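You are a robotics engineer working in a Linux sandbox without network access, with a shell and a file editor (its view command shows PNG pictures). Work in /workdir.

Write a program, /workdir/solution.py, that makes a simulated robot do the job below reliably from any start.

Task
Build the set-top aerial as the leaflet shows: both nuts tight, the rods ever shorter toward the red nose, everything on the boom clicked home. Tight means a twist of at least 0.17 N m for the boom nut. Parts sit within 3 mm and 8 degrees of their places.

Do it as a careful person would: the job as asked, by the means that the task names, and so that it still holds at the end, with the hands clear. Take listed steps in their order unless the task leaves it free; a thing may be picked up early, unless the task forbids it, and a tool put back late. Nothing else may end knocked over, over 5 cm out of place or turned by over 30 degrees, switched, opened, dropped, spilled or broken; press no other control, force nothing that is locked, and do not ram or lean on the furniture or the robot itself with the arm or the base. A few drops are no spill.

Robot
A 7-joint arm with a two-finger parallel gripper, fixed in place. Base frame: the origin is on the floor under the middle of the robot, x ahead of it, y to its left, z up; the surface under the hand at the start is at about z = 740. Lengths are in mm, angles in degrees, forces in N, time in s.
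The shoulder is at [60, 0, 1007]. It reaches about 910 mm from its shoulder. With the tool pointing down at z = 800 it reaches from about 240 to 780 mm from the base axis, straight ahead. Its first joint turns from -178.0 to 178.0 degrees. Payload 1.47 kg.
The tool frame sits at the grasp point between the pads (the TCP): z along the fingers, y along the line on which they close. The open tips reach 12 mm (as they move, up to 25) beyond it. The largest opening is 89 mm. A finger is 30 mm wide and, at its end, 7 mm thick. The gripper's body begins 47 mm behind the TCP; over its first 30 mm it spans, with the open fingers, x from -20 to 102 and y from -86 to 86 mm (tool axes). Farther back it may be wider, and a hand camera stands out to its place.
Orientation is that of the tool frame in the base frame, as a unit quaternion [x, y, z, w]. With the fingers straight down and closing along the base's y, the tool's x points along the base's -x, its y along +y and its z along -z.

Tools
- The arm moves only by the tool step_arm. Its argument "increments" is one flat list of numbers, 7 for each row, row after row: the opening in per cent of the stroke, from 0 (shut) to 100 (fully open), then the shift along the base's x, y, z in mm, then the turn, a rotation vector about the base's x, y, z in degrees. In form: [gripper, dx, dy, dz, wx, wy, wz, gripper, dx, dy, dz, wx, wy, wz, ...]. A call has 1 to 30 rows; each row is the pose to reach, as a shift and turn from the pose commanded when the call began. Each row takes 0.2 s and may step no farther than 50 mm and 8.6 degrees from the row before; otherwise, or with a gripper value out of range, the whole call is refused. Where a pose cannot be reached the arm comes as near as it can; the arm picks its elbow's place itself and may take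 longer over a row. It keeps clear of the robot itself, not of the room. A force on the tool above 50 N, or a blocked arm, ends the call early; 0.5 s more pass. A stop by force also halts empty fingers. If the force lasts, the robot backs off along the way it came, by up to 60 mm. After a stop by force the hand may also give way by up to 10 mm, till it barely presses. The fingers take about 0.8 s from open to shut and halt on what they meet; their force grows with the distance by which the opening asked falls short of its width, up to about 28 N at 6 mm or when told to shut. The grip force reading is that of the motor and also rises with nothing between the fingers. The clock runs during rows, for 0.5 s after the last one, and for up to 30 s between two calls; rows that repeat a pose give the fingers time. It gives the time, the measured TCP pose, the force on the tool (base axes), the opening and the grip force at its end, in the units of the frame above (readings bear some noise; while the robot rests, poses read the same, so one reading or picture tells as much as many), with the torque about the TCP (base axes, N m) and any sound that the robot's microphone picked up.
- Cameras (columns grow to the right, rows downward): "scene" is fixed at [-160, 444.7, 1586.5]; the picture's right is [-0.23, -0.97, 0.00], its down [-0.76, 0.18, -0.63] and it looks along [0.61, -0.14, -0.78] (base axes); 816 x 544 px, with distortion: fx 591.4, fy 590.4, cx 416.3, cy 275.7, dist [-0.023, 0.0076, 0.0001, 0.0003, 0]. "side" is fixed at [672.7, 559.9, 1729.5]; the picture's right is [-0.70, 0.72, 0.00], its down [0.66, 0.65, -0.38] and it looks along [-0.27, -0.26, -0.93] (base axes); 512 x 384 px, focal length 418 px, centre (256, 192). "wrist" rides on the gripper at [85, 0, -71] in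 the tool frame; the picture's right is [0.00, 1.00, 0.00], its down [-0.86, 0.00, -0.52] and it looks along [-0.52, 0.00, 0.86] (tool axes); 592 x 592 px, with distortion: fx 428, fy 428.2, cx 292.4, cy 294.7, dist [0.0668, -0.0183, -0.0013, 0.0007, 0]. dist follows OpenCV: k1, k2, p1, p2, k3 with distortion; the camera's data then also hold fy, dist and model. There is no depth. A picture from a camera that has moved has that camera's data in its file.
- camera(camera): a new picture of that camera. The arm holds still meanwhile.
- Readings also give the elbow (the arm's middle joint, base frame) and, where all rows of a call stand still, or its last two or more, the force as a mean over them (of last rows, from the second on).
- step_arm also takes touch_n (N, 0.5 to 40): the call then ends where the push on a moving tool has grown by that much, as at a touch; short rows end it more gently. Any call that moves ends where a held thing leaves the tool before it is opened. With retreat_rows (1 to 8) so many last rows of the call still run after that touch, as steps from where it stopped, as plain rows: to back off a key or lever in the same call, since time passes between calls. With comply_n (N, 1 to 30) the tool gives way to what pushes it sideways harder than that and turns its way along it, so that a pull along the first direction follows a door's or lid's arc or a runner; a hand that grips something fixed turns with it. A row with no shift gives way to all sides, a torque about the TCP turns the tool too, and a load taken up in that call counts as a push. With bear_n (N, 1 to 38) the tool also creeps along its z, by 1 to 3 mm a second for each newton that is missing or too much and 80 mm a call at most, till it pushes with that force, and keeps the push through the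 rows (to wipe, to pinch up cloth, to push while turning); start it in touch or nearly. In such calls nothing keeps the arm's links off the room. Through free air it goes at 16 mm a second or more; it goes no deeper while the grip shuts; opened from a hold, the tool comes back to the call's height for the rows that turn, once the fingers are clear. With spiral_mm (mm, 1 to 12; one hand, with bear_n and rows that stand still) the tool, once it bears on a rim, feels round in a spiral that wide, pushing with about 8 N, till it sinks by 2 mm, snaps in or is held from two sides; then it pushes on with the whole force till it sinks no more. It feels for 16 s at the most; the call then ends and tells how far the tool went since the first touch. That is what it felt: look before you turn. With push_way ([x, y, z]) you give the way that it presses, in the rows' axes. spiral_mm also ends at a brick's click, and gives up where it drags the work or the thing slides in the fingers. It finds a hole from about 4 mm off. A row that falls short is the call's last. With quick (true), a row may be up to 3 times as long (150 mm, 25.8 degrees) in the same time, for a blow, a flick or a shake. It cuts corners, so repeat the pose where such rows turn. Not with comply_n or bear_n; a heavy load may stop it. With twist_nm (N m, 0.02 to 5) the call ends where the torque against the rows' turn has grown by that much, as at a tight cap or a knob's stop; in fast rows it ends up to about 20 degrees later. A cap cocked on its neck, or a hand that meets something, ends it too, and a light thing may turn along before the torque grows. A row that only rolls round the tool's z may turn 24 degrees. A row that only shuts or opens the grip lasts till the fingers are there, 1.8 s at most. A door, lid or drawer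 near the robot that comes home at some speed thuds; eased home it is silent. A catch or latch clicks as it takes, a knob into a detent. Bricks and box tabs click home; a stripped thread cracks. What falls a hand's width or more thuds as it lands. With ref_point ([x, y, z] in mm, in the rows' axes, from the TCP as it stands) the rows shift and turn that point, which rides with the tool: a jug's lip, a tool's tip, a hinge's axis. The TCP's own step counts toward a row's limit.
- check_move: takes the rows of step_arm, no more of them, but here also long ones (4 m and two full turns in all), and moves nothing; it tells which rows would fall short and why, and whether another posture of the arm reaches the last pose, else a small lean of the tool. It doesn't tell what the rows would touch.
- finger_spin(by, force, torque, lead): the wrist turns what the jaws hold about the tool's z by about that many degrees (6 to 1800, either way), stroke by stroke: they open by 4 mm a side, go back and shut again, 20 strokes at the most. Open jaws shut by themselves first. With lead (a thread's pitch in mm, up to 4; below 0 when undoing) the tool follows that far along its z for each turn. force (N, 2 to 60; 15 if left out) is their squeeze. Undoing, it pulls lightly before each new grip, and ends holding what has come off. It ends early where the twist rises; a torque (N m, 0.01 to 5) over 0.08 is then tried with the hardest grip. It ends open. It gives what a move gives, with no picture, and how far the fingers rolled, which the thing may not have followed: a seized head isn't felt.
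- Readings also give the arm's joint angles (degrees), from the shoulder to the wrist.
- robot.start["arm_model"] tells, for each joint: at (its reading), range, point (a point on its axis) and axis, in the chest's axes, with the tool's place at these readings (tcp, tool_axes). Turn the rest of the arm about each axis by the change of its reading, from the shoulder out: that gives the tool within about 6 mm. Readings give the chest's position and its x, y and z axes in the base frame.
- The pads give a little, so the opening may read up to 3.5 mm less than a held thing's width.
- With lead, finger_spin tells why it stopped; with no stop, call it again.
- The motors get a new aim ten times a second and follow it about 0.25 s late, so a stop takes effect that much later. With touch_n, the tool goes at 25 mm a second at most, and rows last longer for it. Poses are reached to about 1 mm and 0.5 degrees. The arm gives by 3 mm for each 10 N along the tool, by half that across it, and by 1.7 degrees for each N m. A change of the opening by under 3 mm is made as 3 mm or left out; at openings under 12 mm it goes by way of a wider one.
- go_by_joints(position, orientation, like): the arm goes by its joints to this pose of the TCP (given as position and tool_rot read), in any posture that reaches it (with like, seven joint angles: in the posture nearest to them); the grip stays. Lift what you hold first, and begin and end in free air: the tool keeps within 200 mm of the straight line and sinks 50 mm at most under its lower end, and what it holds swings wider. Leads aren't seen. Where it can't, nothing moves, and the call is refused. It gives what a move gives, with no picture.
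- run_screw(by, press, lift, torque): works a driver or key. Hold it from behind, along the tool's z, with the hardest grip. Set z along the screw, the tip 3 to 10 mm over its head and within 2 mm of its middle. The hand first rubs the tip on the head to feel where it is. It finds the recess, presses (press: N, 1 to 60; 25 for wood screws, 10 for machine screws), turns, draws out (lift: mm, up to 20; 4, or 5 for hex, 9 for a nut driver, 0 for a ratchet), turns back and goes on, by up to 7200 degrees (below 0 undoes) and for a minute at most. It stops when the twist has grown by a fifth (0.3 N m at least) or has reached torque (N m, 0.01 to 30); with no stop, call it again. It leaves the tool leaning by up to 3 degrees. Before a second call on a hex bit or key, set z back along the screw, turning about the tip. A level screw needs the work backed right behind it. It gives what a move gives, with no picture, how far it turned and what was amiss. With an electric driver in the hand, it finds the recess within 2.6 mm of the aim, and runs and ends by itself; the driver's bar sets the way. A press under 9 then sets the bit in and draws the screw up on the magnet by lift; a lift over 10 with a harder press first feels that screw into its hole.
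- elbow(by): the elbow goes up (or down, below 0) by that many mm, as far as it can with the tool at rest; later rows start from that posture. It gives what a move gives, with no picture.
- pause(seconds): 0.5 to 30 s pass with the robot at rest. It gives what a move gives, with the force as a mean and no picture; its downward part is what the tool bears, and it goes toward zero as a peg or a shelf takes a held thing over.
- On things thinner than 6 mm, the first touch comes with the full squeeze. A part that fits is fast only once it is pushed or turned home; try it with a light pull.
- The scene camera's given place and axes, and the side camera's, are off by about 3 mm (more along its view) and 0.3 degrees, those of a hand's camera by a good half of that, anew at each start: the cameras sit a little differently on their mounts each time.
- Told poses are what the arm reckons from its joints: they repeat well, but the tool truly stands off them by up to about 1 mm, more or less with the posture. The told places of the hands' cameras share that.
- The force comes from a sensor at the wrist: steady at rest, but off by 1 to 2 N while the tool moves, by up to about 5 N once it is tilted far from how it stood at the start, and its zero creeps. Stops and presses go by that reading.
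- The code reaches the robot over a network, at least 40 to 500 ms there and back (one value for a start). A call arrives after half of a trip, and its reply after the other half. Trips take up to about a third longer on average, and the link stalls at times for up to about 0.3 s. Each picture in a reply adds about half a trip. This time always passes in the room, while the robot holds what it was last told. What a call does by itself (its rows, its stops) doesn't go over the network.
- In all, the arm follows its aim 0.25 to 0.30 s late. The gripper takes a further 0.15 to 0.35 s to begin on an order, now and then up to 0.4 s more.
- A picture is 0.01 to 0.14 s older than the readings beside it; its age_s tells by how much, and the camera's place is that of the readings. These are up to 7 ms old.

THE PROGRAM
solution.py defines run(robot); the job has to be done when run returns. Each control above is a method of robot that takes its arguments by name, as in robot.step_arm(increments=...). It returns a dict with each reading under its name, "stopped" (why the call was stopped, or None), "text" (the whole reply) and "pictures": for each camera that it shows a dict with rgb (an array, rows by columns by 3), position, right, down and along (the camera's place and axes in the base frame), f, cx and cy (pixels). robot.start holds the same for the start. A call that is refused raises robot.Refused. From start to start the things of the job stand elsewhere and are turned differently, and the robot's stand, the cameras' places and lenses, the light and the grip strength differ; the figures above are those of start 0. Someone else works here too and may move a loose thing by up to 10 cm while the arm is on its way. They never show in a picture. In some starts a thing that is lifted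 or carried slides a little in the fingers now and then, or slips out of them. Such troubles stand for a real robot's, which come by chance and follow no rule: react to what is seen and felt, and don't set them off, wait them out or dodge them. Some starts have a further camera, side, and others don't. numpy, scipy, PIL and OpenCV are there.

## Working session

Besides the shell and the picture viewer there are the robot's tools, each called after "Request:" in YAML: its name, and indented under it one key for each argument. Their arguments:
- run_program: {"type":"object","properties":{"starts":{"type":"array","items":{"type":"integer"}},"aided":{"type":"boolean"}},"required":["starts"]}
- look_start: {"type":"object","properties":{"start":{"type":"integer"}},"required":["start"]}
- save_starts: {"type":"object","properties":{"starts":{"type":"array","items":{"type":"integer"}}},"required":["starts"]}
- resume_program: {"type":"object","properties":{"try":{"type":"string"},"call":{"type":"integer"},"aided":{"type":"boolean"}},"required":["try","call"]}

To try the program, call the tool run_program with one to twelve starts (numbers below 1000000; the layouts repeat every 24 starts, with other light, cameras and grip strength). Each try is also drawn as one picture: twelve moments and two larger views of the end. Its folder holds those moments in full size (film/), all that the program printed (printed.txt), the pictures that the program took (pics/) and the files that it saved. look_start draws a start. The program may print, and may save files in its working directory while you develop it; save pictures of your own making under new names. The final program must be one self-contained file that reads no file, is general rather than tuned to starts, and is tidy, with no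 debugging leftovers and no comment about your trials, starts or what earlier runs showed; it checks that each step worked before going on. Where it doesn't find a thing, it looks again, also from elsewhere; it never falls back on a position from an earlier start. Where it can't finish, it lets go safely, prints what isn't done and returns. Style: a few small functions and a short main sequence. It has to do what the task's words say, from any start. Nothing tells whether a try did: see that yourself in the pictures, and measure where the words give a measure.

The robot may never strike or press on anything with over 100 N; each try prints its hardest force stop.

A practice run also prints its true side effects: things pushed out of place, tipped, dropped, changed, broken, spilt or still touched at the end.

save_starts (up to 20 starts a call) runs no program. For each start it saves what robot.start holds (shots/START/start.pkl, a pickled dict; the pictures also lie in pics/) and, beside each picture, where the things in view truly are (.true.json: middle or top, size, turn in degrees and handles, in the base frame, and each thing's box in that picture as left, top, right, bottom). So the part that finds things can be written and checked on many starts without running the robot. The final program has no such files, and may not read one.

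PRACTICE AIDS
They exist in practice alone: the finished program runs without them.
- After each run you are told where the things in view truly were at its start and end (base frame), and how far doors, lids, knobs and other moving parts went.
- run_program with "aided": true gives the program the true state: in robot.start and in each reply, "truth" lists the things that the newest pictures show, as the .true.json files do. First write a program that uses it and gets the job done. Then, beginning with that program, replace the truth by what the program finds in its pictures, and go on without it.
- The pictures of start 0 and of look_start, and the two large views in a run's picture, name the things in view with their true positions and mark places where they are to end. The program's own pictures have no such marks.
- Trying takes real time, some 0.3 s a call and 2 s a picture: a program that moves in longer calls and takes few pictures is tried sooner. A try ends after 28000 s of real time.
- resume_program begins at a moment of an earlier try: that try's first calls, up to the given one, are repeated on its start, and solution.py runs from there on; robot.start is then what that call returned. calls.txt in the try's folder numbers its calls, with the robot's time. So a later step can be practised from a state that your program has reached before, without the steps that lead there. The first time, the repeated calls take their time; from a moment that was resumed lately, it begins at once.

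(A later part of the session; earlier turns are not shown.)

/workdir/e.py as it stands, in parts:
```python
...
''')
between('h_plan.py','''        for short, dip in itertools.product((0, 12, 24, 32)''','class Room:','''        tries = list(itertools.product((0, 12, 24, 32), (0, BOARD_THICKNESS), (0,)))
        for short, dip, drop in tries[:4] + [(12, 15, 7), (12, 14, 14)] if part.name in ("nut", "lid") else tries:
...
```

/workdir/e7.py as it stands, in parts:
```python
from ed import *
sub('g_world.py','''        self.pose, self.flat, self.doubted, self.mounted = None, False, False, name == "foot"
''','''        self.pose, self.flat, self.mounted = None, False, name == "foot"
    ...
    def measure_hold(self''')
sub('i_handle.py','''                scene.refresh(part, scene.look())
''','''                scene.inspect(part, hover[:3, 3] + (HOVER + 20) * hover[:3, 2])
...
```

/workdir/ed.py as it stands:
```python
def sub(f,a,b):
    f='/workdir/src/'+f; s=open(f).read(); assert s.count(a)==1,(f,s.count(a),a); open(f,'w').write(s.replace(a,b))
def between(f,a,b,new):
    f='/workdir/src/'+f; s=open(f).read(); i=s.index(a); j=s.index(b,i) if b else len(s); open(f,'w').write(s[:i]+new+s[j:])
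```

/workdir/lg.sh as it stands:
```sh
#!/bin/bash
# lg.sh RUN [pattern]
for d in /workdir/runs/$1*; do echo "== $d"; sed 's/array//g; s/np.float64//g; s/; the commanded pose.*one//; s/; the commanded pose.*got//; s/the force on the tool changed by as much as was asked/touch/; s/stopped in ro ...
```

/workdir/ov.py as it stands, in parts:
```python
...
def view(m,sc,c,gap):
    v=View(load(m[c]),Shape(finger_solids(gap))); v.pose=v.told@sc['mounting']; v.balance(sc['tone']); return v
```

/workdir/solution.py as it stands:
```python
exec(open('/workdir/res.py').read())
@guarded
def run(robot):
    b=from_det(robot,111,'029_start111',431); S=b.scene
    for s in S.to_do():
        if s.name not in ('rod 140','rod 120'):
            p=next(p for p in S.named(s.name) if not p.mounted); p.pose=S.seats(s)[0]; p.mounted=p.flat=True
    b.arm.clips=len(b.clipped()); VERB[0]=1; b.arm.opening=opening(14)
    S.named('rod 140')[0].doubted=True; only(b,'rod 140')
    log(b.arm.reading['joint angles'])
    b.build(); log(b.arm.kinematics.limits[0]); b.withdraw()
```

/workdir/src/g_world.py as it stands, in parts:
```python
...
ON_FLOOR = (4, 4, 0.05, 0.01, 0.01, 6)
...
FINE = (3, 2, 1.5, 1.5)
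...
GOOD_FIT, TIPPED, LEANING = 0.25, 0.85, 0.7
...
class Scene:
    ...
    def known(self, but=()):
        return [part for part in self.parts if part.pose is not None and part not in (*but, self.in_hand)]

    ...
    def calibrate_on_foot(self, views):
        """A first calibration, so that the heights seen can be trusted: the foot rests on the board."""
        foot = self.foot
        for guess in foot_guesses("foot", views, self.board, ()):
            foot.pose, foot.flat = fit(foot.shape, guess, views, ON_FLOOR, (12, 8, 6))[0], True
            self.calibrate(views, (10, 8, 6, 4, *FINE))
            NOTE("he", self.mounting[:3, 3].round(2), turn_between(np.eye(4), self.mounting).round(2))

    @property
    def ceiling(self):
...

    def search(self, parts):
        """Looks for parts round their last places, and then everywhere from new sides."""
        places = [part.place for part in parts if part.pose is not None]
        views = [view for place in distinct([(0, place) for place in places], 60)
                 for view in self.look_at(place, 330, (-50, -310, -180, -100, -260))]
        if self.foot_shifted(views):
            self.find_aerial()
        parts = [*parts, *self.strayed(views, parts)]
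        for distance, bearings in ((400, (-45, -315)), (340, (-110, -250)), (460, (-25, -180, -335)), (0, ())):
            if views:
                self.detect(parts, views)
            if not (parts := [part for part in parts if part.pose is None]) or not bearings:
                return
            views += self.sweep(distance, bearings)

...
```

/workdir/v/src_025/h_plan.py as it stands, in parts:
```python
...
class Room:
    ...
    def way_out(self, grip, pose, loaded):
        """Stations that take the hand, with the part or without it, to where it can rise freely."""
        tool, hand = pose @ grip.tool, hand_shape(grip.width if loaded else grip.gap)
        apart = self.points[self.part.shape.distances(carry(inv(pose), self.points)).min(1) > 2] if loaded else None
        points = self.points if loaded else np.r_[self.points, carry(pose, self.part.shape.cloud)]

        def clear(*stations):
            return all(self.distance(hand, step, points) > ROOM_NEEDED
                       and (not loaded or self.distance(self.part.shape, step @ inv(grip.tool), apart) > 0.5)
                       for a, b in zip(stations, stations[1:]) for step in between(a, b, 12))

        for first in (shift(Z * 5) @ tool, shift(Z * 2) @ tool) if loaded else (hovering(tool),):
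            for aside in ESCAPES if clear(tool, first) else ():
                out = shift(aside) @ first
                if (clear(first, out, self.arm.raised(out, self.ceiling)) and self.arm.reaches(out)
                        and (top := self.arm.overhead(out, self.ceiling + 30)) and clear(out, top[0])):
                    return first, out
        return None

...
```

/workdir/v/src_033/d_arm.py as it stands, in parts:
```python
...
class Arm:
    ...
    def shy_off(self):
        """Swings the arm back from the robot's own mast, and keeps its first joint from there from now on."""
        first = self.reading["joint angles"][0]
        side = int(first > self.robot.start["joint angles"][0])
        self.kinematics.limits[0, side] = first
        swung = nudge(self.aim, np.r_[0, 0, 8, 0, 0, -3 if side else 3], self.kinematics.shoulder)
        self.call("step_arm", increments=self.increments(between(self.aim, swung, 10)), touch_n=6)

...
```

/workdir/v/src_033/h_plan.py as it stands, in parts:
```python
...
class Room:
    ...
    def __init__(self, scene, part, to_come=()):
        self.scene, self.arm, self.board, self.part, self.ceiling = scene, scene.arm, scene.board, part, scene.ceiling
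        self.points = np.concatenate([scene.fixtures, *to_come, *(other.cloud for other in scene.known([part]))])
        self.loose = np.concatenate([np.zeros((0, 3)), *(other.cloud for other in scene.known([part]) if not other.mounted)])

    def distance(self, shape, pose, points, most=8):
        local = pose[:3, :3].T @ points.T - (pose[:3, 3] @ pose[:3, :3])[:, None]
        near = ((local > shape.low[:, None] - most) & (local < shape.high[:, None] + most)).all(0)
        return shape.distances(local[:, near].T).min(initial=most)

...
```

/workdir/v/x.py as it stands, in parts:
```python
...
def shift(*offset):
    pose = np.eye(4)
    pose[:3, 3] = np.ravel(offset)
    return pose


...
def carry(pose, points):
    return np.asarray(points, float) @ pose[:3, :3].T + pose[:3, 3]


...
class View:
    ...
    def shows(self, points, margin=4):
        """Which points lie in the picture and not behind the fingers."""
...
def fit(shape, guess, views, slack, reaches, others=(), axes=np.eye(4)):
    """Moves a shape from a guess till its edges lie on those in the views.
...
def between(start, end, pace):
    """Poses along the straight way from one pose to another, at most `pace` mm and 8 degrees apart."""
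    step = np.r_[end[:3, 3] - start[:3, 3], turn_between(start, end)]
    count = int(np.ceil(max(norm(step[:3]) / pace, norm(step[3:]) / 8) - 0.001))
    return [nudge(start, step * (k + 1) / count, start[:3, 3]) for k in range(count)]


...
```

```bash
cd /workdir && ./lg.sh 036 . 170 | head -24;  ./lg.sh 036 . 170 | tail -3
```

```text
== /workdir/runs/036_start111
[107.8, 60.8, -5.0, 61.6, -41.4, 90.7, 40.8]
 <1 step_arm> [81.5, 602.1, 957.1] [0.3, -0.5, -0.2] [0.02, -0.03, 0.04] 88.8 
 <2 step_arm> [54.6, 519.5, 965.9] [-0.2, -0.6, -0.6] [0.07, -0.04, 0.01] 88.8 
 <3 step_arm> [53.2, 515.5, 968.5] [0.4, -0.5, -0.4] [0.07, 0.04, 0.01] 88.8 
 <4 camera> None None None None 
 <5 step_arm> [117.9, 511.6, 965.2] [0.3, -0.9, -0.4] [0.11, 0.03, 0.01] 88.8 
 <6 step_arm> [183.3, 500.3, 968.5] [0.4, -0.5, -0.5] [0.06, 0.06, 0.01] 88.8 
 <7 camera> None None None None 
 <8 step_arm> [133.7, 647.1, 968.3] [0.2, -0.8, -0.4] [0.11, 0.03, 0.01] 88.8 
 <9 elbow> [134.0, 647.0, 968.4] [0.3, -0.8, -0.2] [0.11, 0.03, 0.01] 88.8 
 <10 step_arm> [135.5, 646.4, 968.6] [0.1, -0.3, -0.1] [0.03, 0.02, 0.02] 88.8 
 <11 camera> None None None None 
[1264|11] foot 2 0.46
[1264|11] detect rod 140 0.55 True u-258 v-62 z18 tilt0
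 <12 step_arm> [118.3, 555.7, 909.4] [0.5, -0.3, -0.6] [0.04, 0.06, 0.01] 31.2 
 <13 step_arm> [118.1, 555.4, 833.7] [0.3, -0.5, -0.6] [0.06, 0.03, 0.02] 31.2 
 <14 camera> None None None None 
[1269|14] sight rod 140 0.69 [0.37 -0.36 0. ] [-0. 0. 0.1]
[1269|14] clutter 0
 <15 step_arm> [118.7, 554.4, 813.1] [0.7, -0.4, -0.3] [0.05, 0.09, 0.0] 31.2 
 <16 step_arm> [119.2, 554.7, 793.6] [-0.1, -0.7, -0.3] [0.1, -0.02, 0.01] 31.2 
 <17 step_arm> [119.1, 554.5, 793.4] [0.03, -0.71, -0.37] [0.08, 0.0, 0.02] 18.0 
[1275|17] gripped rod 140 18.0 18 [0.6 -0.2 0.7]
[1297|34] done rod 140 10
[-175. 175.]
 <35 step_arm> [462.7, 330.8, 967.1] [0.1, -0.3, -1.1] [0.03, 0.02, 0.01] 20.8 
```

Request:
resume_program:
  try: "029_start111"
  call: 550
  aided: true

```text
start 111: the program ran to its end; ended at 1251 s after 2 calls; force stops 0; side effects: none; picture: runs/037_start111/film.png
truly, at the start (base frame, mm): aerial boom middle [261.0, 329.0, 763.0], turned -45.0 degrees; boom pillar middle [251.0, 552.0, 768.0], turned 84.0 degrees; boom pillar middle [96.0, 580.0, 768.0], turned -129.0 degrees; boom nut middle [545.0, 377.0, 754.0], turned -100.0 degrees; boom nut middle [468.0, 286.0, 754.0], turned -129.0 degrees; aerial rod middle [541.0, 244.0, 760.0], turned -45.0 degrees; aerial rod middle [200.0, 585.0, 760.0], turned -45.0 degrees; aerial rod middle [595.0, 190.0, 760.0], turned -45.0 degrees; aerial rod middle [139.0, 738.0, 749.0], turned -51.0 degrees; aerial rod middle [514.0, 271.0, 760.0], turned -45.0 degrees; aerial rod middle [155.0, 701.0, 757.0], turned -47.0 degrees; aerial rod middle [128.0, 559.0, 757.0], turned 128.0 degrees; aerial rod middle [568.0, 217.0, 760.0], turned -45.0 degrees; twin-rod reflector middle [399.0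, 534.0, 779.0], turned 45.0 degrees; terminal box middle [286.0, 393.0, 764.0], turned -45.0 degrees; terminal box lid middle [318.0, 327.0, 755.0], turned 52.0 degrees
truly, at the end (base frame, mm): aerial boom middle [365.0, 433.0, 809.0], turned -45.0 degrees; boom pillar middle [286.0, 514.0, 782.0], turned 71.0 degrees; boom pillar middle [442.0, 356.0, 782.0], turned -176.0 degrees; boom nut middle [286.0, 514.0, 822.0], turned -130.0 degrees; boom nut middle [442.0, 356.0, 822.0], turned -51.0 degrees; aerial rod middle [307.0, 492.0, 818.0], turned -46.0 degrees; aerial rod middle [329.0, 469.0, 818.0], turned -45.0 degrees; aerial rod middle [352.0, 446.0, 818.0], turned -45.0 degrees; aerial rod middle [374.0, 423.0, 818.0], turned -45.0 degrees; aerial rod middle [397.0, 400.0, 818.0], turned 135.0 degrees; aerial rod middle [419.0, 378.0, 818.0], turned -45.0 degrees; aerial rod middle [119.0, 556.0, 760.0], turned 162.0 degrees; aerial rod middle [568.0, 218.0, 760.0], turned -45.0 degrees; twin-rod reflector middle [241.0, 559.0, 837.0], turned 135.0 degrees; terminal box middle [263.0, 536.0, 822.0], turned -45.0 degrees; terminal box lid middle [263.0, 536.0, 839.0], turned 135.0 degrees
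```

```bash
cd /workdir && ./lg.sh 037 . 170 | head -24;  ./lg.sh 037 . 170 | tail -3
```

```text
== /workdir/runs/037_start111
[107.7, 57.6, -4.7, 62.1, -42.0, 92.0, 39.8]
 <1 step_arm> [82.0, 603.6, 842.8] [-0.9, -0.1, 4.8] [0.16, 0.31, 0.06] 88.8 row 2: the arm was blocked (arm near the robot's body)
 <2 step_arm> [83.2, 600.2, 835.1] [-0.1, -0.5, -0.6] [0.02, -0.08, 0.03] 88.8 row 1: the arm was blocked (arm near the robot's body)
[1251|2] SETBACK rod 140 the hand was stopped on its way row 1: the arm was blocked (arm near the robot's body)
[1251|2] foot 0 []
[1251|2] no way rod 140 u-258 v-52 z9 tilt90
[1251|2] foot 0 []
[1251|2] no way rod 140 u-258 v-52 z9 tilt90
[1251|2] foot 0 []
[1251|2] no way rod 140 u-258 v-52 z9 tilt90
[1251|2] foot 0 []
[1251|2] no way rod 140 u-258 v-52 z9 tilt90
[1251|2] foot 0 []
[1251|2] no way rod 140 u-258 v-52 z9 tilt90
[1251|2] foot 0 []
[1251|2] no way rod 140 u-258 v-52 z9 tilt90
[1251|2] foot 0 []
[1251|2] no way rod 140 u-258 v-52 z9 tilt90
[1251|2] foot 0 []
[1251|2] no way rod 140 u-258 v-52 z9 tilt90
[1251|2] foot 0 []
[1251|2] no way rod 140 u-258 v-52 z9 tilt90
[1251|2] foot 0 []
 File "/workdir/src/j_build.py", line 239, in build
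 raise GiveUp(f"the {step.name} could not be mounted")
<run_path>.GiveUp: the rod 140 could not be mounted
```

```bash
cd /workdir && python3 - <<'EOF'
from ed import *
sub('d_arm.py','side = int(first > self.robot.start["joint angles"][0])','side = int(first > self.kinematics.zero[0])')
EOF
```

```text
(no output)
```

Request:
resume_program:
  try: "029_start111"
  call: 550
  aided: true

```text
start 111: the program ran to its end; ended at 1309 s after 37 calls; force stops 0; side effects: none; picture: runs/038_start111/film.png
truly, at the start (base frame, mm): aerial boom middle [261.0, 329.0, 763.0], turned -45.0 degrees; boom pillar middle [251.0, 552.0, 768.0], turned 84.0 degrees; boom pillar middle [96.0, 580.0, 768.0], turned -129.0 degrees; boom nut middle [545.0, 377.0, 754.0], turned -100.0 degrees; boom nut middle [468.0, 286.0, 754.0], turned -129.0 degrees; aerial rod middle [541.0, 244.0, 760.0], turned -45.0 degrees; aerial rod middle [200.0, 585.0, 760.0], turned -45.0 degrees; aerial rod middle [595.0, 190.0, 760.0], turned -45.0 degrees; aerial rod middle [139.0, 738.0, 749.0], turned -51.0 degrees; aerial rod middle [514.0, 271.0, 760.0], turned -45.0 degrees; aerial rod middle [155.0, 701.0, 757.0], turned -47.0 degrees; aerial rod middle [128.0, 559.0, 757.0], turned 128.0 degrees; aerial rod middle [568.0, 217.0, 760.0], turned -45.0 degrees; twin-rod reflector middle [399.0, 534.0, 779.0], turned 45.0 degrees; terminal box middle [286.0, 393.0, 764.0], turned -45.0 degrees; terminal box lid middle [318.0, 327.0, 755.0], turned 52.0 degrees
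truly, at the end (base frame, mm): aerial boom middle [365.0, 433.0, 809.0], turned -45.0 degrees; boom pillar middle [286.0, 514.0, 782.0], turned 71.0 degrees; boom pillar middle [442.0, 356.0, 782.0], turned -176.0 degrees; boom nut middle [286.0, 514.0, 822.0], turned -130.0 degrees; boom nut middle [442.0, 356.0, 822.0], turned -51.0 degrees; aerial rod middle [307.0, 492.0, 818.0], turned -46.0 degrees; aerial rod middle [329.0, 469.0, 818.0], turned -45.0 degrees; aerial rod middle [352.0, 446.0, 818.0], turned -45.0 degrees; aerial rod middle [374.0, 423.0, 818.0], turned -45.0 degrees; aerial rod middle [397.0, 401.0, 818.0], turned 135.0 degrees; aerial rod middle [419.0, 378.0, 818.0], turned -45.0 degrees; aerial rod middle [464.0, 332.0, 818.0], turned 135.0 degrees; aerial rod middle [568.0, 218.0, 760.0], turned -45.0 degrees; twin-rod reflector middle [241.0, 559.0, 837.0], turned 135.0 degrees; terminal box middle [263.0, 536.0, 822.0], turned -45.0 degrees; terminal box lid middle [263.0, 536.0, 839.0], turned 135.0 degrees
```

```bash
cd /workdir && ./lg.sh 038 . 170 | head -16;  ./lg.sh 038 . 170 | tail -3
```

```text
== /workdir/runs/038_start111
[107.7, 57.6, -4.7, 62.1, -42.0, 92.0, 39.8]
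 <1 step_arm> [82.0, 603.6, 842.8] [-0.9, -0.1, 4.8] [0.16, 0.31, 0.06] 88.8 row 2: the arm was blocked (arm near the robot's body)
 <2 step_arm> [114.6, 597.2, 840.3] [0.3, -0.6, -0.9] [0.0, -0.1, 0.03] 88.8 
[1252|2] SETBACK rod 140 the hand was stopped on its way None
 <3 step_arm> [114.6, 596.3, 956.9] [0.2, -0.8, -0.9] [0.03, -0.1, 0.06] 88.8 
 <4 step_arm> [59.4, 522.2, 963.0] [0.5, -0.3, -0.5] [0.02, 0.06, 0.01] 88.8 
 <5 step_arm> [53.2, 514.2, 968.3] [0.1, -0.5, -0.6] [0.05, 0.01, 0.0] 88.8 
 <6 camera> None None None None 
 <7 step_arm> [118.8, 510.7, 965.8] [0.2, -0.5, -0.3] [0.05, 0.02, 0.01] 88.8 
 <8 step_arm> [183.8, 499.4, 969.2] [0.2, -0.5, -0.5] [0.06, 0.03, 0.0] 88.8 
 <9 camera> None None None None 
 <10 step_arm> [134.5, 646.8, 969.1] [0.4, -0.7, 0.1] [0.11, 0.06, 0.0] 88.8 
 <11 elbow> [134.5, 646.3, 968.8] [0.3, -0.7, -0.7] [0.08, 0.04, 0.0] 88.8 
 <12 step_arm> [134.4, 647.1, 968.2] [0.1, -0.9, -0.6] [0.11, 0.01, 0.01] 88.8 
 <13 camera> None None None None 
[1307|36] done rod 140 10
[-175. 107.7]
 <37 step_arm> [463.3, 330.9, 967.4] [0.5, -0.3, -0.6] [0.03, 0.07, 0.0] 20.8 
```

```bash
cd /workdir && python3 build.py v/x.py && awk 'length>120{print FILENAME":"NR": "$0}' v/x.py
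```

```text
long match_edges 40
2040 lines; 7 over 120
v/x.py:1170:         views = [view for view in views if foot.pose is not None and view.shows(carry(foot.pose, foot.shape.corners)).mean() > 0.4]
v/x.py:1395:     """Grips that hold nothing: a finger tip low behind a part, to push it this way. An open hand reaches under things."""
v/x.py:1397:     for aside, lean, side, yaw, gap in itertools.product((0, 9, -9), (0, 20, 45, -20), (0, 20, -20), range(0, 360, 90), (0, 55)):
v/x.py:1447:         self.loose = np.concatenate([np.zeros((0, 3)), *(other.cloud for other in scene.known([part]) if not other.mounted)])
v/x.py:1484:         tool, points = pose @ grip.tool, self.points if loaded else np.r_[self.points, carry(pose, self.part.shape.cloud)]
v/x.py:1552:                     and self.distance(shape, pose, things) > 4 and self.distance(shape, pose, self.loose, berth + 1) > berth
v/x.py:1709:         arc = [shift(height * (heavy_side * (1 - np.sin(t)) + Z * np.cos(t))) @ tool for t in np.radians(range(0, 90, 8))]
```

```bash
cd /workdir && cat > e8.py <<'EOF'
from ed import *
between('g_world.py','''        foot = self.foot
        views = [view for view in views if foot.pose is not None''','''    def search(self, parts):''','''        foot = self.foot
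        if foot.pose is None:
            return False
        views = [view for view in views if view.shows(carry(foot.pose, foot.shape.corners)).mean() > 0.4]
        return len(views) > 1 and fit(foot.shape, foot.pose, views, ON_FLOOR, FINE, self.known([foot]))[1] < GOOD_FIT

''')
sub('h_plan.py','''    """Grips that hold nothing: a finger tip low behind a part, to push it this way. An open hand reaches under things."""
    cloud, base = part.cloud, part.cloud[:, 2].min()
    for aside, lean, side, yaw, gap in itertools.product((0, 9, -9), (0, 20, 45, -20), (0, 20, -20), range(0, 360, 90), (0, 55)):
''','''    """Grips that hold nothing: a finger tip low behind a part, to push it this way; an open hand reaches further."""
    cloud, base = part.cloud, part.cloud[:, 2].min()
    for aside, lean, side, yaw, gap in itertools.product((0, 9, -9), (0, 20, 45, -20), (0, 20, -20),
                                                         range(0, 360, 90), (0, 55)):
''')
sub('h_plan.py','''        self.points = np.concatenate([scene.fixtures, *to_come, *(other.cloud for other in scene.known([part]))])
        self.loose = np.concatenate([np.zeros((0, 3)), *(other.cloud for other in scene.known([part]) if not other.mounted)])
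''','''        others = scene.known([part])
        self.points = np.concatenate([scene.fixtures, *to_come, *(other.cloud for other in others)])
        self.loose = np.concatenate([np.zeros((0, 3)), *(other.cloud for other in others if not other.mounted)])
''')
sub('h_plan.py','''        tool, points = pose @ grip.tool, self.points if loaded else np.r_[self.points, carry(pose, self.part.shape.cloud)]
        clear = functools.partial(self.clear, grip, loaded, points)
''','''        points = self.points if loaded else np.r_[self.points, carry(pose, self.part.shape.cloud)]
        tool, clear = pose @ grip.tool, functools.partial(self.clear, grip, loaded, points)
''')
sub('h_plan.py','''                    and self.distance(shape, pose, things) > 4 and self.distance(shape, pose, self.loose, berth + 1) > berth
''','''                    and self.distance(shape, pose, things) > 4
                    and self.distance(shape, pose, self.loose, berth + 1) > berth
''')
sub('i_handle.py','''        arc = [shift(height * (heavy_side * (1 - np.sin(t)) + Z * np.cos(t))) @ tool for t in np.radians(range(0, 90, 8))]
''','''        arc = [shift(height * (heavy_side * (1 - np.sin(t)) + Z * np.cos(t))) @ tool
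               for t in np.radians(range(0, 90, 8))]
''')
EOF
python3 e8.py && python3 build.py v/x.py && echo "exec(open('/workdir/dev.py').read())" > solution.py
```

```text
long match_edges 40
2046 lines; 0 over 120
```

Request:
run_program:
  starts: [114,115,116,117,118,119,120,121,123,124]
  aided: true

```text
start 114: the program ran to its end; ended at 1285 s after 583 calls; force stops 0; side effects: none; picture: runs/039_start114/film.png
truly, at the start (base frame, mm): aerial boom middle [332.0, 329.0, 763.0], turned -45.0 degrees; boom pillar middle [312.0, 542.0, 768.0], turned -47.0 degrees; boom pillar middle [336.0, 420.0, 768.0], turned 49.0 degrees; boom nut middle [322.0, 286.0, 754.0], turned 46.0 degrees; boom nut middle [377.0, 390.0, 754.0], turned -32.0 degrees; aerial rod middle [612.0, 244.0, 760.0], turned -45.0 degrees; aerial rod middle [271.0, 585.0, 760.0], turned -45.0 degrees; aerial rod middle [665.0, 190.0, 760.0], turned -45.0 degrees; aerial rod middle [261.0, 680.0, 757.0], turned 125.0 degrees; aerial rod middle [585.0, 271.0, 760.0], turned -45.0 degrees; aerial rod middle [190.0, 665.0, 760.0], turned -45.0 degrees; aerial rod middle [244.0, 612.0, 760.0], turned -45.0 degrees; aerial rod middle [638.0, 217.0, 760.0], turned -45.0 degrees; twin-rod reflector middle [470.0, 534.0, 779.0], turned 45.0 degrees; terminal box middle [384.0, 210.0, 759.0], turned -135.0 degrees; terminal box lid middle [588.0, 412.0, 755.0], turned -25.0 degrees
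truly, at the end (base frame, mm): aerial boom middle [437.0, 435.0, 809.0], turned -45.0 degrees; boom pillar middle [514.0, 358.0, 782.0], turned -78.0 degrees; boom pillar middle [357.0, 514.0, 782.0], turned 53.0 degrees; boom nut middle [513.0, 357.0, 822.0], turned 12.0 degrees; boom nut middle [357.0, 515.0, 822.0], turned -95.0 degrees; aerial rod middle [379.0, 494.0, 818.0], turned -45.0 degrees; aerial rod middle [401.0, 471.0, 818.0], turned 135.0 degrees; aerial rod middle [424.0, 448.0, 818.0], turned -45.0 degrees; aerial rod middle [446.0, 425.0, 818.0], turned 135.0 degrees; aerial rod middle [469.0, 403.0, 818.0], turned -45.0 degrees; aerial rod middle [492.0, 380.0, 818.0], turned -45.0 degrees; aerial rod middle [537.0, 335.0, 818.0], turned -45.0 degrees; aerial rod middle [559.0, 312.0, 818.0], turned -45.0 degrees; twin-rod reflector middle [312.0, 560.0, 837.0], turned -45.0 degrees; terminal box middle [335.0, 538.0, 822.0], turned 135.0 degrees; terminal box lid middle [335.0, 538.0, 839.0], turned -45.0 degrees
The aerial is built.

start 115: the program ran to its end; ended at 1609 s after 633 calls; force stops 0; side effects: none; picture: runs/039_start115/film.png
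truly, at the start (base frame, mm): aerial boom middle [402.0, 329.0, 763.0], turned -45.0 degrees; boom pillar middle [378.0, 405.0, 768.0], turned 135.0 degrees; boom pillar middle [226.0, 528.0, 768.0], turned -74.0 degrees; boom nut middle [696.0, 373.0, 754.0], turned 17.0 degrees; boom nut middle [620.0, 312.0, 754.0], turned -170.0 degrees; aerial rod middle [682.0, 244.0, 760.0], turned -45.0 degrees; aerial rod middle [341.0, 585.0, 760.0], turned -45.0 degrees; aerial rod middle [741.0, 171.0, 757.0], turned -49.0 degrees; aerial rod middle [288.0, 639.0, 760.0], turned -45.0 degrees; aerial rod middle [655.0, 271.0, 760.0], turned -45.0 degrees; aerial rod middle [204.0, 615.0, 757.0], turned -49.0 degrees; aerial rod middle [314.0, 612.0, 760.0], turned -45.0 degrees; aerial rod middle [709.0, 217.0, 760.0], turned -45.0 degrees; twin-rod reflector middle [541.0, 534.0, 779.0], turned 45.0 degrees; terminal box middle [428.0, 393.0, 764.0], turned -45.0 degrees; terminal box lid middle [462.0, 326.0, 755.0], turned 61.0 degrees
truly, at the end (base frame, mm): aerial boom middle [509.0, 435.0, 809.0], turned -45.0 degrees; boom pillar middle [428.0, 514.0, 782.0], turned 144.0 degrees; boom pillar middle [585.0, 358.0, 782.0], turned -113.0 degrees; boom nut middle [585.0, 358.0, 822.0], turned -68.0 degrees; boom nut middle [428.0, 515.0, 822.0], turned 109.0 degrees; aerial rod middle [450.0, 494.0, 818.0], turned -45.0 degrees; aerial rod middle [473.0, 471.0, 818.0], turned -45.0 degrees; aerial rod middle [495.0, 449.0, 818.0], turned 136.0 degrees; aerial rod middle [518.0, 426.0, 818.0], turned -45.0 degrees; aerial rod middle [540.0, 403.0, 818.0], turned -45.0 degrees; aerial rod middle [563.0, 381.0, 818.0], turned 134.0 degrees; aerial rod middle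 [608.0, 335.0, 818.0], turned -45.0 degrees; aerial rod middle [631.0, 313.0, 818.0], turned -45.0 degrees; twin-rod reflector middle [383.0, 560.0, 837.0], turned -45.0 degrees; terminal box middle [406.0, 538.0, 822.0], turned -45.0 degrees; terminal box lid middle [406.0, 538.0, 839.0], turned 135.0 degrees
The aerial is built.

start 116: the program ran to its end; ended at 1342 s after 507 calls; force stops 0; side effects: none; picture: runs/039_start116/film.png
truly, at the start (base frame, mm): aerial boom middle [332.0, 329.0, 763.0], turned -45.0 degrees; boom pillar middle [319.0, 446.0, 768.0], turned -179.0 degrees; boom pillar middle [352.0, 591.0, 768.0], turned -90.0 degrees; boom nut middle [361.0, 373.0, 754.0], turned 67.0 degrees; boom nut middle [572.0, 316.0, 754.0], turned 111.0 degrees; aerial rod middle [612.0, 244.0, 760.0], turned -45.0 degrees; aerial rod middle [271.0, 585.0, 760.0], turned -45.0 degrees; aerial rod middle [665.0, 190.0, 760.0], turned -45.0 degrees; aerial rod middle [217.0, 639.0, 760.0], turned -45.0 degrees; aerial rod middle [585.0, 271.0, 760.0], turned -45.0 degrees; aerial rod middle [190.0, 665.0, 760.0], turned -45.0 degrees; aerial rod middle [244.0, 612.0, 760.0], turned -45.0 degrees; aerial rod middle [638.0, 217.0, 760.0], turned -45.0 degrees; twin-rod reflector middle [470.0, 534.0, 779.0], turned 45.0 degrees; terminal box middle [192.0, 395.0, 755.0], turned -138.0 degrees; terminal box lid middle [397.0, 352.0, 755.0], turned -45.0 degrees
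truly, at the end (base frame, mm): aerial boom middle [437.0, 433.0, 809.0], turned -45.0 degrees; boom pillar middle [514.0, 356.0, 782.0], turned 159.0 degrees; boom pillar middle [356.0, 514.0, 782.0], turned -91.0 degrees; boom nut middle [357.0, 514.0, 822.0], turned 53.0 degrees; boom nut middle [514.0, 356.0, 822.0], turned 46.0 degrees; aerial rod middle [379.0, 492.0, 818.0], turned -45.0 degrees; aerial rod middle [401.0, 469.0, 818.0], turned -46.0 degrees; aerial rod middle [424.0, 447.0, 818.0], turned -45.0 degrees; aerial rod middle [446.0, 424.0, 818.0], turned -45.0 degrees; aerial rod middle [469.0, 401.0, 818.0], turned -45.0 degrees; aerial rod middle [491.0, 378.0, 818.0], turned -45.0 degrees; aerial rod middle [536.0, 333.0, 818.0], turned -45.0 degrees; aerial rod middle [559.0, 310.0, 818.0], turned -45.0 degrees; twin-rod reflector middle [313.0, 559.0, 837.0], turned -45.0 degrees; terminal box middle [335.0, 536.0, 822.0], turned 135.0 degrees; terminal box lid middle [335.0, 536.0, 839.0], turned -46.0 degrees
The aerial is built.

start 117: the program ran to its end; ended at 1183 s after 508 calls; force stops 0; side effects: none; picture: runs/039_start117/film.png
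truly, at the start (base frame, mm): aerial boom middle [332.0, 258.0, 763.0], turned -45.0 degrees; boom pillar middle [292.0, 462.0, 768.0], turned 59.0 degrees; boom pillar middle [329.0, 374.0, 768.0], turned -171.0 degrees; boom nut middle [612.0, 355.0, 754.0], turned 107.0 degrees; boom nut middle [529.0, 224.0, 754.0], turned 151.0 degrees; aerial rod middle [612.0, 173.0, 760.0], turned -45.0 degrees; aerial rod middle [271.0, 514.0, 760.0], turned -45.0 degrees; aerial rod middle [665.0, 120.0, 760.0], turned -45.0 degrees; aerial rod middle [217.0, 568.0, 760.0], turned -45.0 degrees; aerial rod middle [585.0, 200.0, 760.0], turned -45.0 degrees; aerial rod middle [156.0, 568.0, 757.0], turned 130.0 degrees; aerial rod middle [244.0, 541.0, 760.0], turned -45.0 degrees; aerial rod middle [638.0, 147.0, 760.0], turned -45.0 degrees; twin-rod reflector middle [470.0, 463.0, 779.0], turned 45.0 degrees; terminal box middle [357.0, 322.0, 764.0], turned -45.0 degrees; terminal box lid middle [397.0, 282.0, 755.0], turned -45.0 degrees
truly, at the end (base frame, mm): aerial boom middle [434.0, 362.0, 809.0], turned -46.0 degrees; boom pillar middle [511.0, 282.0, 782.0], turned 32.0 degrees; boom pillar middle [357.0, 442.0, 782.0], turned -166.0 degrees; boom nut middle [357.0, 443.0, 822.0], turned 103.0 degrees; boom nut middle [511.0, 283.0, 822.0], turned 94.0 degrees; aerial rod middle [377.0, 421.0, 818.0], turned -46.0 degrees; aerial rod middle [399.0, 398.0, 818.0], turned -46.0 degrees; aerial rod middle [421.0, 375.0, 818.0], turned -46.0 degrees; aerial rod middle [443.0, 352.0, 818.0], turned -46.0 degrees; aerial rod middle [466.0, 329.0, 818.0], turned -46.0 degrees; aerial rod middle [488.0, 306.0, 818.0], turned 134.0 degrees; aerial rod middle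 [532.0, 260.0, 818.0], turned -46.0 degrees; aerial rod middle [555.0, 237.0, 818.0], turned -45.0 degrees; twin-rod reflector middle [311.0, 489.0, 837.0], turned -46.0 degrees; terminal box middle [334.0, 466.0, 822.0], turned -47.0 degrees; terminal box lid middle [334.0, 466.0, 839.0], turned -46.0 degrees
The aerial is built.

start 118: the program ran to its end; ended at 1360 s after 599 calls; force stops 0; side effects: none; picture: runs/039_start118/film.png
truly, at the start (base frame, mm): aerial boom middle [373.0, 230.0, 763.0], turned 133.0 degrees; boom pillar middle [341.0, 460.0, 768.0], turned 64.0 degrees; boom pillar middle [370.0, 307.0, 768.0], turned -170.0 degrees; boom nut middle [568.0, 113.0, 754.0], turned -166.0 degrees; boom nut middle [516.0, 163.0, 754.0], turned -45.0 degrees; aerial rod middle [647.0, 138.0, 760.0], turned -45.0 degrees; aerial rod middle [306.0, 479.0, 760.0], turned -45.0 degrees; aerial rod middle [701.0, 84.0, 760.0], turned -45.0 degrees; aerial rod middle [252.0, 533.0, 760.0], turned -45.0 degrees; aerial rod middle [636.0, 223.0, 757.0], turned 131.0 degrees; aerial rod middle [183.0, 587.0, 750.0], turned -159.0 degrees; aerial rod middle [279.0, 506.0, 760.0], turned -45.0 degrees; aerial rod middle [674.0, 111.0, 760.0], turned -45.0 degrees; twin-rod reflector middle [505.0, 428.0, 779.0], turned 45.0 degrees; terminal box middle [289.0, 229.0, 755.0], turned -135.0 degrees; terminal box lid middle [433.0, 246.0, 755.0], turned -45.0 degrees
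truly, at the end (base frame, mm): aerial boom middle [473.0, 328.0, 809.0], turned -45.0 degrees; boom pillar middle [550.0, 251.0, 782.0], turned 26.0 degrees; boom pillar middle [392.0, 408.0, 782.0], turned -170.0 degrees; boom nut middle [392.0, 408.0, 822.0], turned 172.0 degrees; boom nut middle [549.0, 251.0, 822.0], turned -70.0 degrees; aerial rod middle [413.0, 386.0, 818.0], turned -44.0 degrees; aerial rod middle [436.0, 364.0, 818.0], turned -45.0 degrees; aerial rod middle [459.0, 341.0, 818.0], turned -44.0 degrees; aerial rod middle [482.0, 319.0, 818.0], turned -44.0 degrees; aerial rod middle [505.0, 297.0, 818.0], turned 135.0 degrees; aerial rod middle [527.0, 274.0, 818.0], turned 135.0 degrees; aerial rod middle [573.0, 229.0, 818.0], turned -45.0 degrees; aerial rod middle [596.0, 207.0, 818.0], turned -45.0 degrees; twin-rod reflector middle [346.0, 452.0, 837.0], turned 135.0 degrees; terminal box middle [369.0, 430.0, 822.0], turned 136.0 degrees; terminal box lid middle [369.0, 430.0, 839.0], turned -44.0 degrees
The aerial is built.

start 119: the program ran to its end; ended at 1142 s after 449 calls; force stops 0; side effects: none; picture: runs/039_start119/film.png
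truly, at the start (base frame, mm): aerial boom middle [367.0, 223.0, 763.0], turned -45.0 degrees; boom pillar middle [365.0, 599.0, 768.0], turned -35.0 degrees; boom pillar middle [344.0, 304.0, 768.0], turned 81.0 degrees; boom nut middle [693.0, 266.0, 754.0], turned 154.0 degrees; boom nut middle [617.0, 291.0, 754.0], turned -175.0 degrees; aerial rod middle [647.0, 138.0, 760.0], turned -45.0 degrees; aerial rod middle [306.0, 479.0, 760.0], turned -45.0 degrees; aerial rod middle [701.0, 84.0, 760.0], turned -45.0 degrees; aerial rod middle [252.0, 533.0, 760.0], turned -45.0 degrees; aerial rod middle [620.0, 165.0, 760.0], turned -45.0 degrees; aerial rod middle [225.0, 559.0, 760.0], turned -45.0 degrees; aerial rod middle [279.0, 506.0, 760.0], turned -45.0 degrees; aerial rod middle [674.0, 111.0, 760.0], turned -45.0 degrees; twin-rod reflector middle [505.0, 428.0, 779.0], turned 45.0 degrees; terminal box middle [392.0, 287.0, 764.0], turned -45.0 degrees; terminal box lid middle [515.0, 61.0, 755.0], turned -37.0 degrees
truly, at the end (base frame, mm): aerial boom middle [471.0, 326.0, 809.0], turned -45.0 degrees; boom pillar middle [392.0, 407.0, 782.0], turned -49.0 degrees; boom pillar middle [548.0, 249.0, 782.0], turned 68.0 degrees; boom nut middle [548.0, 249.0, 822.0], turned 157.0 degrees; boom nut middle [392.0, 407.0, 822.0], turned 136.0 degrees; aerial rod middle [412.0, 385.0, 818.0], turned -45.0 degrees; aerial rod middle [435.0, 363.0, 818.0], turned -45.0 degrees; aerial rod middle [457.0, 340.0, 818.0], turned -45.0 degrees; aerial rod middle [480.0, 317.0, 818.0], turned -45.0 degrees; aerial rod middle [502.0, 294.0, 818.0], turned 135.0 degrees; aerial rod middle [525.0, 272.0, 818.0], turned -45.0 degrees; aerial rod middle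 [570.0, 226.0, 818.0], turned -45.0 degrees; aerial rod middle [592.0, 203.0, 818.0], turned -45.0 degrees; twin-rod reflector middle [346.0, 452.0, 837.0], turned 135.0 degrees; terminal box middle [369.0, 430.0, 822.0], turned -45.0 degrees; terminal box lid middle [369.0, 430.0, 839.0], turned -44.0 degrees
The aerial is built.

start 120: the program ran to its end; ended at 1403 s after 622 calls; force stops 0; side effects: none; picture: runs/039_start120/film.png
truly, at the start (base frame, mm): aerial boom middle [358.0, 275.0, 763.0], turned -45.0 degrees; boom pillar middle [261.0, 426.0, 768.0], turned 43.0 degrees; boom pillar middle [324.0, 404.0, 768.0], turned 44.0 degrees; boom nut middle [642.0, 367.0, 754.0], turned -160.0 degrees; boom nut middle [438.0, 264.0, 754.0], turned -132.0 degrees; aerial rod middle [647.0, 209.0, 760.0], turned -45.0 degrees; aerial rod middle [306.0, 550.0, 760.0], turned -45.0 degrees; aerial rod middle [701.0, 155.0, 760.0], turned -45.0 degrees; aerial rod middle [252.0, 603.0, 760.0], turned -45.0 degrees; aerial rod middle [594.0, 242.0, 757.0], turned -57.0 degrees; aerial rod middle [225.0, 630.0, 760.0], turned -45.0 degrees; aerial rod middle [279.0, 576.0, 760.0], turned -45.0 degrees; aerial rod middle [674.0, 182.0, 760.0], turned -45.0 degrees; twin-rod reflector middle [505.0, 499.0, 779.0], turned 45.0 degrees; terminal box middle [307.0, 493.0, 760.0], turned -138.0 degrees; terminal box lid middle [433.0, 317.0, 755.0], turned -45.0 degrees
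truly, at the end (base frame, mm): aerial boom middle [472.0, 400.0, 809.0], turned -45.0 degrees; boom pillar middle [392.0, 479.0, 782.0], turned 30.0 degrees; boom pillar middle [549.0, 322.0, 782.0], turned 88.0 degrees; boom nut middle [392.0, 479.0, 822.0], turned 175.0 degrees; boom nut middle [549.0, 322.0, 822.0], turned -148.0 degrees; aerial rod middle [413.0, 458.0, 818.0], turned -45.0 degrees; aerial rod middle [436.0, 435.0, 818.0], turned -45.0 degrees; aerial rod middle [458.0, 413.0, 818.0], turned -45.0 degrees; aerial rod middle [481.0, 390.0, 818.0], turned -45.0 degrees; aerial rod middle [504.0, 368.0, 818.0], turned 135.0 degrees; aerial rod middle [527.0, 345.0, 818.0], turned -45.0 degrees; aerial rod middle [572.0, 300.0, 818.0], turned -44.0 degrees; aerial rod middle [595.0, 278.0, 818.0], turned -45.0 degrees; twin-rod reflector middle [346.0, 524.0, 837.0], turned -44.0 degrees; terminal box middle [369.0, 502.0, 822.0], turned 136.0 degrees; terminal box lid middle [369.0, 502.0, 839.0], turned -45.0 degrees
The aerial is built.

start 121: the program ran to its end; ended at 1433 s after 609 calls; force stops 0; side effects: none; picture: runs/039_start121/film.png
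truly, at the start (base frame, mm): aerial boom middle [402.0, 329.0, 763.0], turned -45.0 degrees; boom pillar middle [225.0, 518.0, 768.0], turned -100.0 degrees; boom pillar middle [401.0, 439.0, 768.0], turned -20.0 degrees; boom nut middle [511.0, 295.0, 754.0], turned -10.0 degrees; boom nut middle [732.0, 368.0, 754.0], turned 52.0 degrees; aerial rod middle [682.0, 244.0, 760.0], turned -45.0 degrees; aerial rod middle [341.0, 585.0, 760.0], turned -45.0 degrees; aerial rod middle [736.0, 191.0, 760.0], turned -45.0 degrees; aerial rod middle [288.0, 639.0, 760.0], turned -45.0 degrees; aerial rod middle [655.0, 271.0, 760.0], turned -45.0 degrees; aerial rod middle [185.0, 593.0, 757.0], turned -43.0 degrees; aerial rod middle [314.0, 612.0, 760.0], turned -45.0 degrees; aerial rod middle [709.0, 217.0, 760.0], turned -45.0 degrees; twin-rod reflector middle [541.0, 534.0, 779.0], turned 45.0 degrees; terminal box middle [438.0, 226.0, 758.0], turned -108.0 degrees; terminal box lid middle [468.0, 352.0, 755.0], turned -45.0 degrees
truly, at the end (base frame, mm): aerial boom middle [507.0, 435.0, 809.0], turned -45.0 degrees; boom pillar middle [427.0, 515.0, 782.0], turned -124.0 degrees; boom pillar middle [585.0, 358.0, 782.0], turned -37.0 degrees; boom nut middle [427.0, 514.0, 822.0], turned -38.0 degrees; boom nut middle [585.0, 358.0, 822.0], turned -33.0 degrees; aerial rod middle [449.0, 494.0, 818.0], turned -46.0 degrees; aerial rod middle [471.0, 471.0, 818.0], turned -45.0 degrees; aerial rod middle [494.0, 448.0, 818.0], turned -45.0 degrees; aerial rod middle [516.0, 425.0, 818.0], turned -45.0 degrees; aerial rod middle [539.0, 403.0, 818.0], turned -46.0 degrees; aerial rod middle [561.0, 380.0, 818.0], turned 134.0 degrees; aerial rod middle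 [606.0, 334.0, 818.0], turned -45.0 degrees; aerial rod middle [629.0, 312.0, 818.0], turned -46.0 degrees; twin-rod reflector middle [383.0, 561.0, 837.0], turned -45.0 degrees; terminal box middle [405.0, 538.0, 822.0], turned -45.0 degrees; terminal box lid middle [405.0, 538.0, 839.0], turned -46.0 degrees
The aerial is built.

start 123: the program ran to its end; ended at 701 s after 301 calls; force stops 0; side effects: none; picture: runs/039_start123/film.png
truly, at the start (base frame, mm): aerial boom middle [367.0, 294.0, 763.0], turned -45.0 degrees; boom pillar middle [319.0, 504.0, 768.0], turned -118.0 degrees; boom pillar middle [331.0, 446.0, 768.0], turned -59.0 degrees; boom nut middle [423.0, 185.0, 754.0], turned -59.0 degrees; boom nut middle [516.0, 234.0, 754.0], turned -45.0 degrees; aerial rod middle [647.0, 209.0, 760.0], turned -45.0 degrees; aerial rod middle [306.0, 550.0, 760.0], turned -45.0 degrees; aerial rod middle [726.0, 123.0, 754.0], turned -32.0 degrees; aerial rod middle [252.0, 603.0, 760.0], turned -45.0 degrees; aerial rod middle [620.0, 236.0, 760.0], turned -45.0 degrees; aerial rod middle [160.0, 589.0, 757.0], turned 147.0 degrees; aerial rod middle [279.0, 576.0, 760.0], turned -45.0 degrees; aerial rod middle [674.0, 182.0, 760.0], turned -45.0 degrees; twin-rod reflector middle [514.0, 499.0, 779.0], turned 50.0 degrees; terminal box middle [377.0, 543.0, 760.0], turned 114.0 degrees; terminal box lid middle [612.0, 292.0, 755.0], turned -38.0 degrees
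truly, at the end (base frame, mm): aerial boom middle [218.0, 410.0, 762.0], turned 166.0 degrees; boom pillar middle [548.0, 321.0, 782.0], turned -153.0 degrees; boom pillar middle [391.0, 478.0, 782.0], turned -57.0 degrees; boom nut middle [423.0, 185.0, 754.0], turned -59.0 degrees; boom nut middle [516.0, 234.0, 754.0], turned -45.0 degrees; aerial rod middle [647.0, 209.0, 760.0], turned -45.0 degrees; aerial rod middle [306.0, 550.0, 760.0], turned -45.0 degrees; aerial rod middle [726.0, 123.0, 754.0], turned -32.0 degrees; aerial rod middle [252.0, 603.0, 760.0], turned -45.0 degrees; aerial rod middle [467.0, 215.0, 764.0], turned -165.0 degrees; aerial rod middle [160.0, 589.0, 757.0], turned 147.0 degrees; aerial rod middle [279.0, 576.0, 760.0], turned -45.0 degrees; aerial rod middle [674.0, 182.0, 760.0], turned -45.0 degrees; twin-rod reflector middle [514.0, 499.0, 779.0], turned 50.0 degrees; terminal box middle [377.0, 543.0, 760.0], turned 114.0 degrees; terminal box lid middle [612.0, 292.0, 755.0], turned -38.0 degrees
Stopped, since the boom is nowhere to be seen. Not mounted: boom, nut, nut, box, lid, reflector, rod 260, rod 240, rod 220, rod 200, rod 180, rod 160, rod 140, rod 120.

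start 124: the program ran to its end; ended at 1249 s after 563 calls; force stops 0; side effects: none; picture: runs/039_start124/film.png
truly, at the start (base frame, mm): aerial boom middle [402.0, 329.0, 763.0], turned -45.0 degrees; boom pillar middle [316.0, 490.0, 768.0], turned 180.0 degrees; boom pillar middle [408.0, 567.0, 768.0], turned 57.0 degrees; boom nut middle [699.0, 370.0, 754.0], turned -58.0 degrees; boom nut middle [561.0, 241.0, 754.0], turned 121.0 degrees; aerial rod middle [682.0, 244.0, 760.0], turned -45.0 degrees; aerial rod middle [341.0, 585.0, 760.0], turned -45.0 degrees; aerial rod middle [736.0, 191.0, 760.0], turned -45.0 degrees; aerial rod middle [288.0, 639.0, 760.0], turned -45.0 degrees; aerial rod middle [655.0, 271.0, 760.0], turned -45.0 degrees; aerial rod middle [261.0, 665.0, 760.0], turned -45.0 degrees; aerial rod middle [314.0, 612.0, 760.0], turned -45.0 degrees; aerial rod middle [709.0, 217.0, 760.0], turned -45.0 degrees; twin-rod reflector middle [541.0, 534.0, 779.0], turned 45.0 degrees; terminal box middle [329.0, 319.0, 754.0], turned -135.0 degrees; terminal box lid middle [468.0, 352.0, 755.0], turned -45.0 degrees
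truly, at the end (base frame, mm): aerial boom middle [506.0, 433.0, 809.0], turned -45.0 degrees; boom pillar middle [583.0, 357.0, 782.0], turned 142.0 degrees; boom pillar middle [426.0, 513.0, 782.0], turned 41.0 degrees; boom nut middle [584.0, 357.0, 822.0], turned -134.0 degrees; boom nut middle [426.0, 513.0, 822.0], turned 94.0 degrees; aerial rod middle [447.0, 492.0, 818.0], turned -45.0 degrees; aerial rod middle [470.0, 469.0, 818.0], turned -45.0 degrees; aerial rod middle [493.0, 447.0, 818.0], turned -45.0 degrees; aerial rod middle [515.0, 424.0, 818.0], turned -45.0 degrees; aerial rod middle [538.0, 402.0, 818.0], turned -45.0 degrees; aerial rod middle [561.0, 379.0, 818.0], turned -45.0 degrees; aerial rod middle [606.0, 334.0, 818.0], turned -45.0 degrees; aerial rod middle [629.0, 312.0, 818.0], turned -45.0 degrees; twin-rod reflector middle [380.0, 558.0, 837.0], turned -44.0 degrees; terminal box middle [403.0, 535.0, 822.0], turned 135.0 degrees; terminal box lid middle [403.0, 535.0, 839.0], turned -44.0 degrees
The aerial is built.
```

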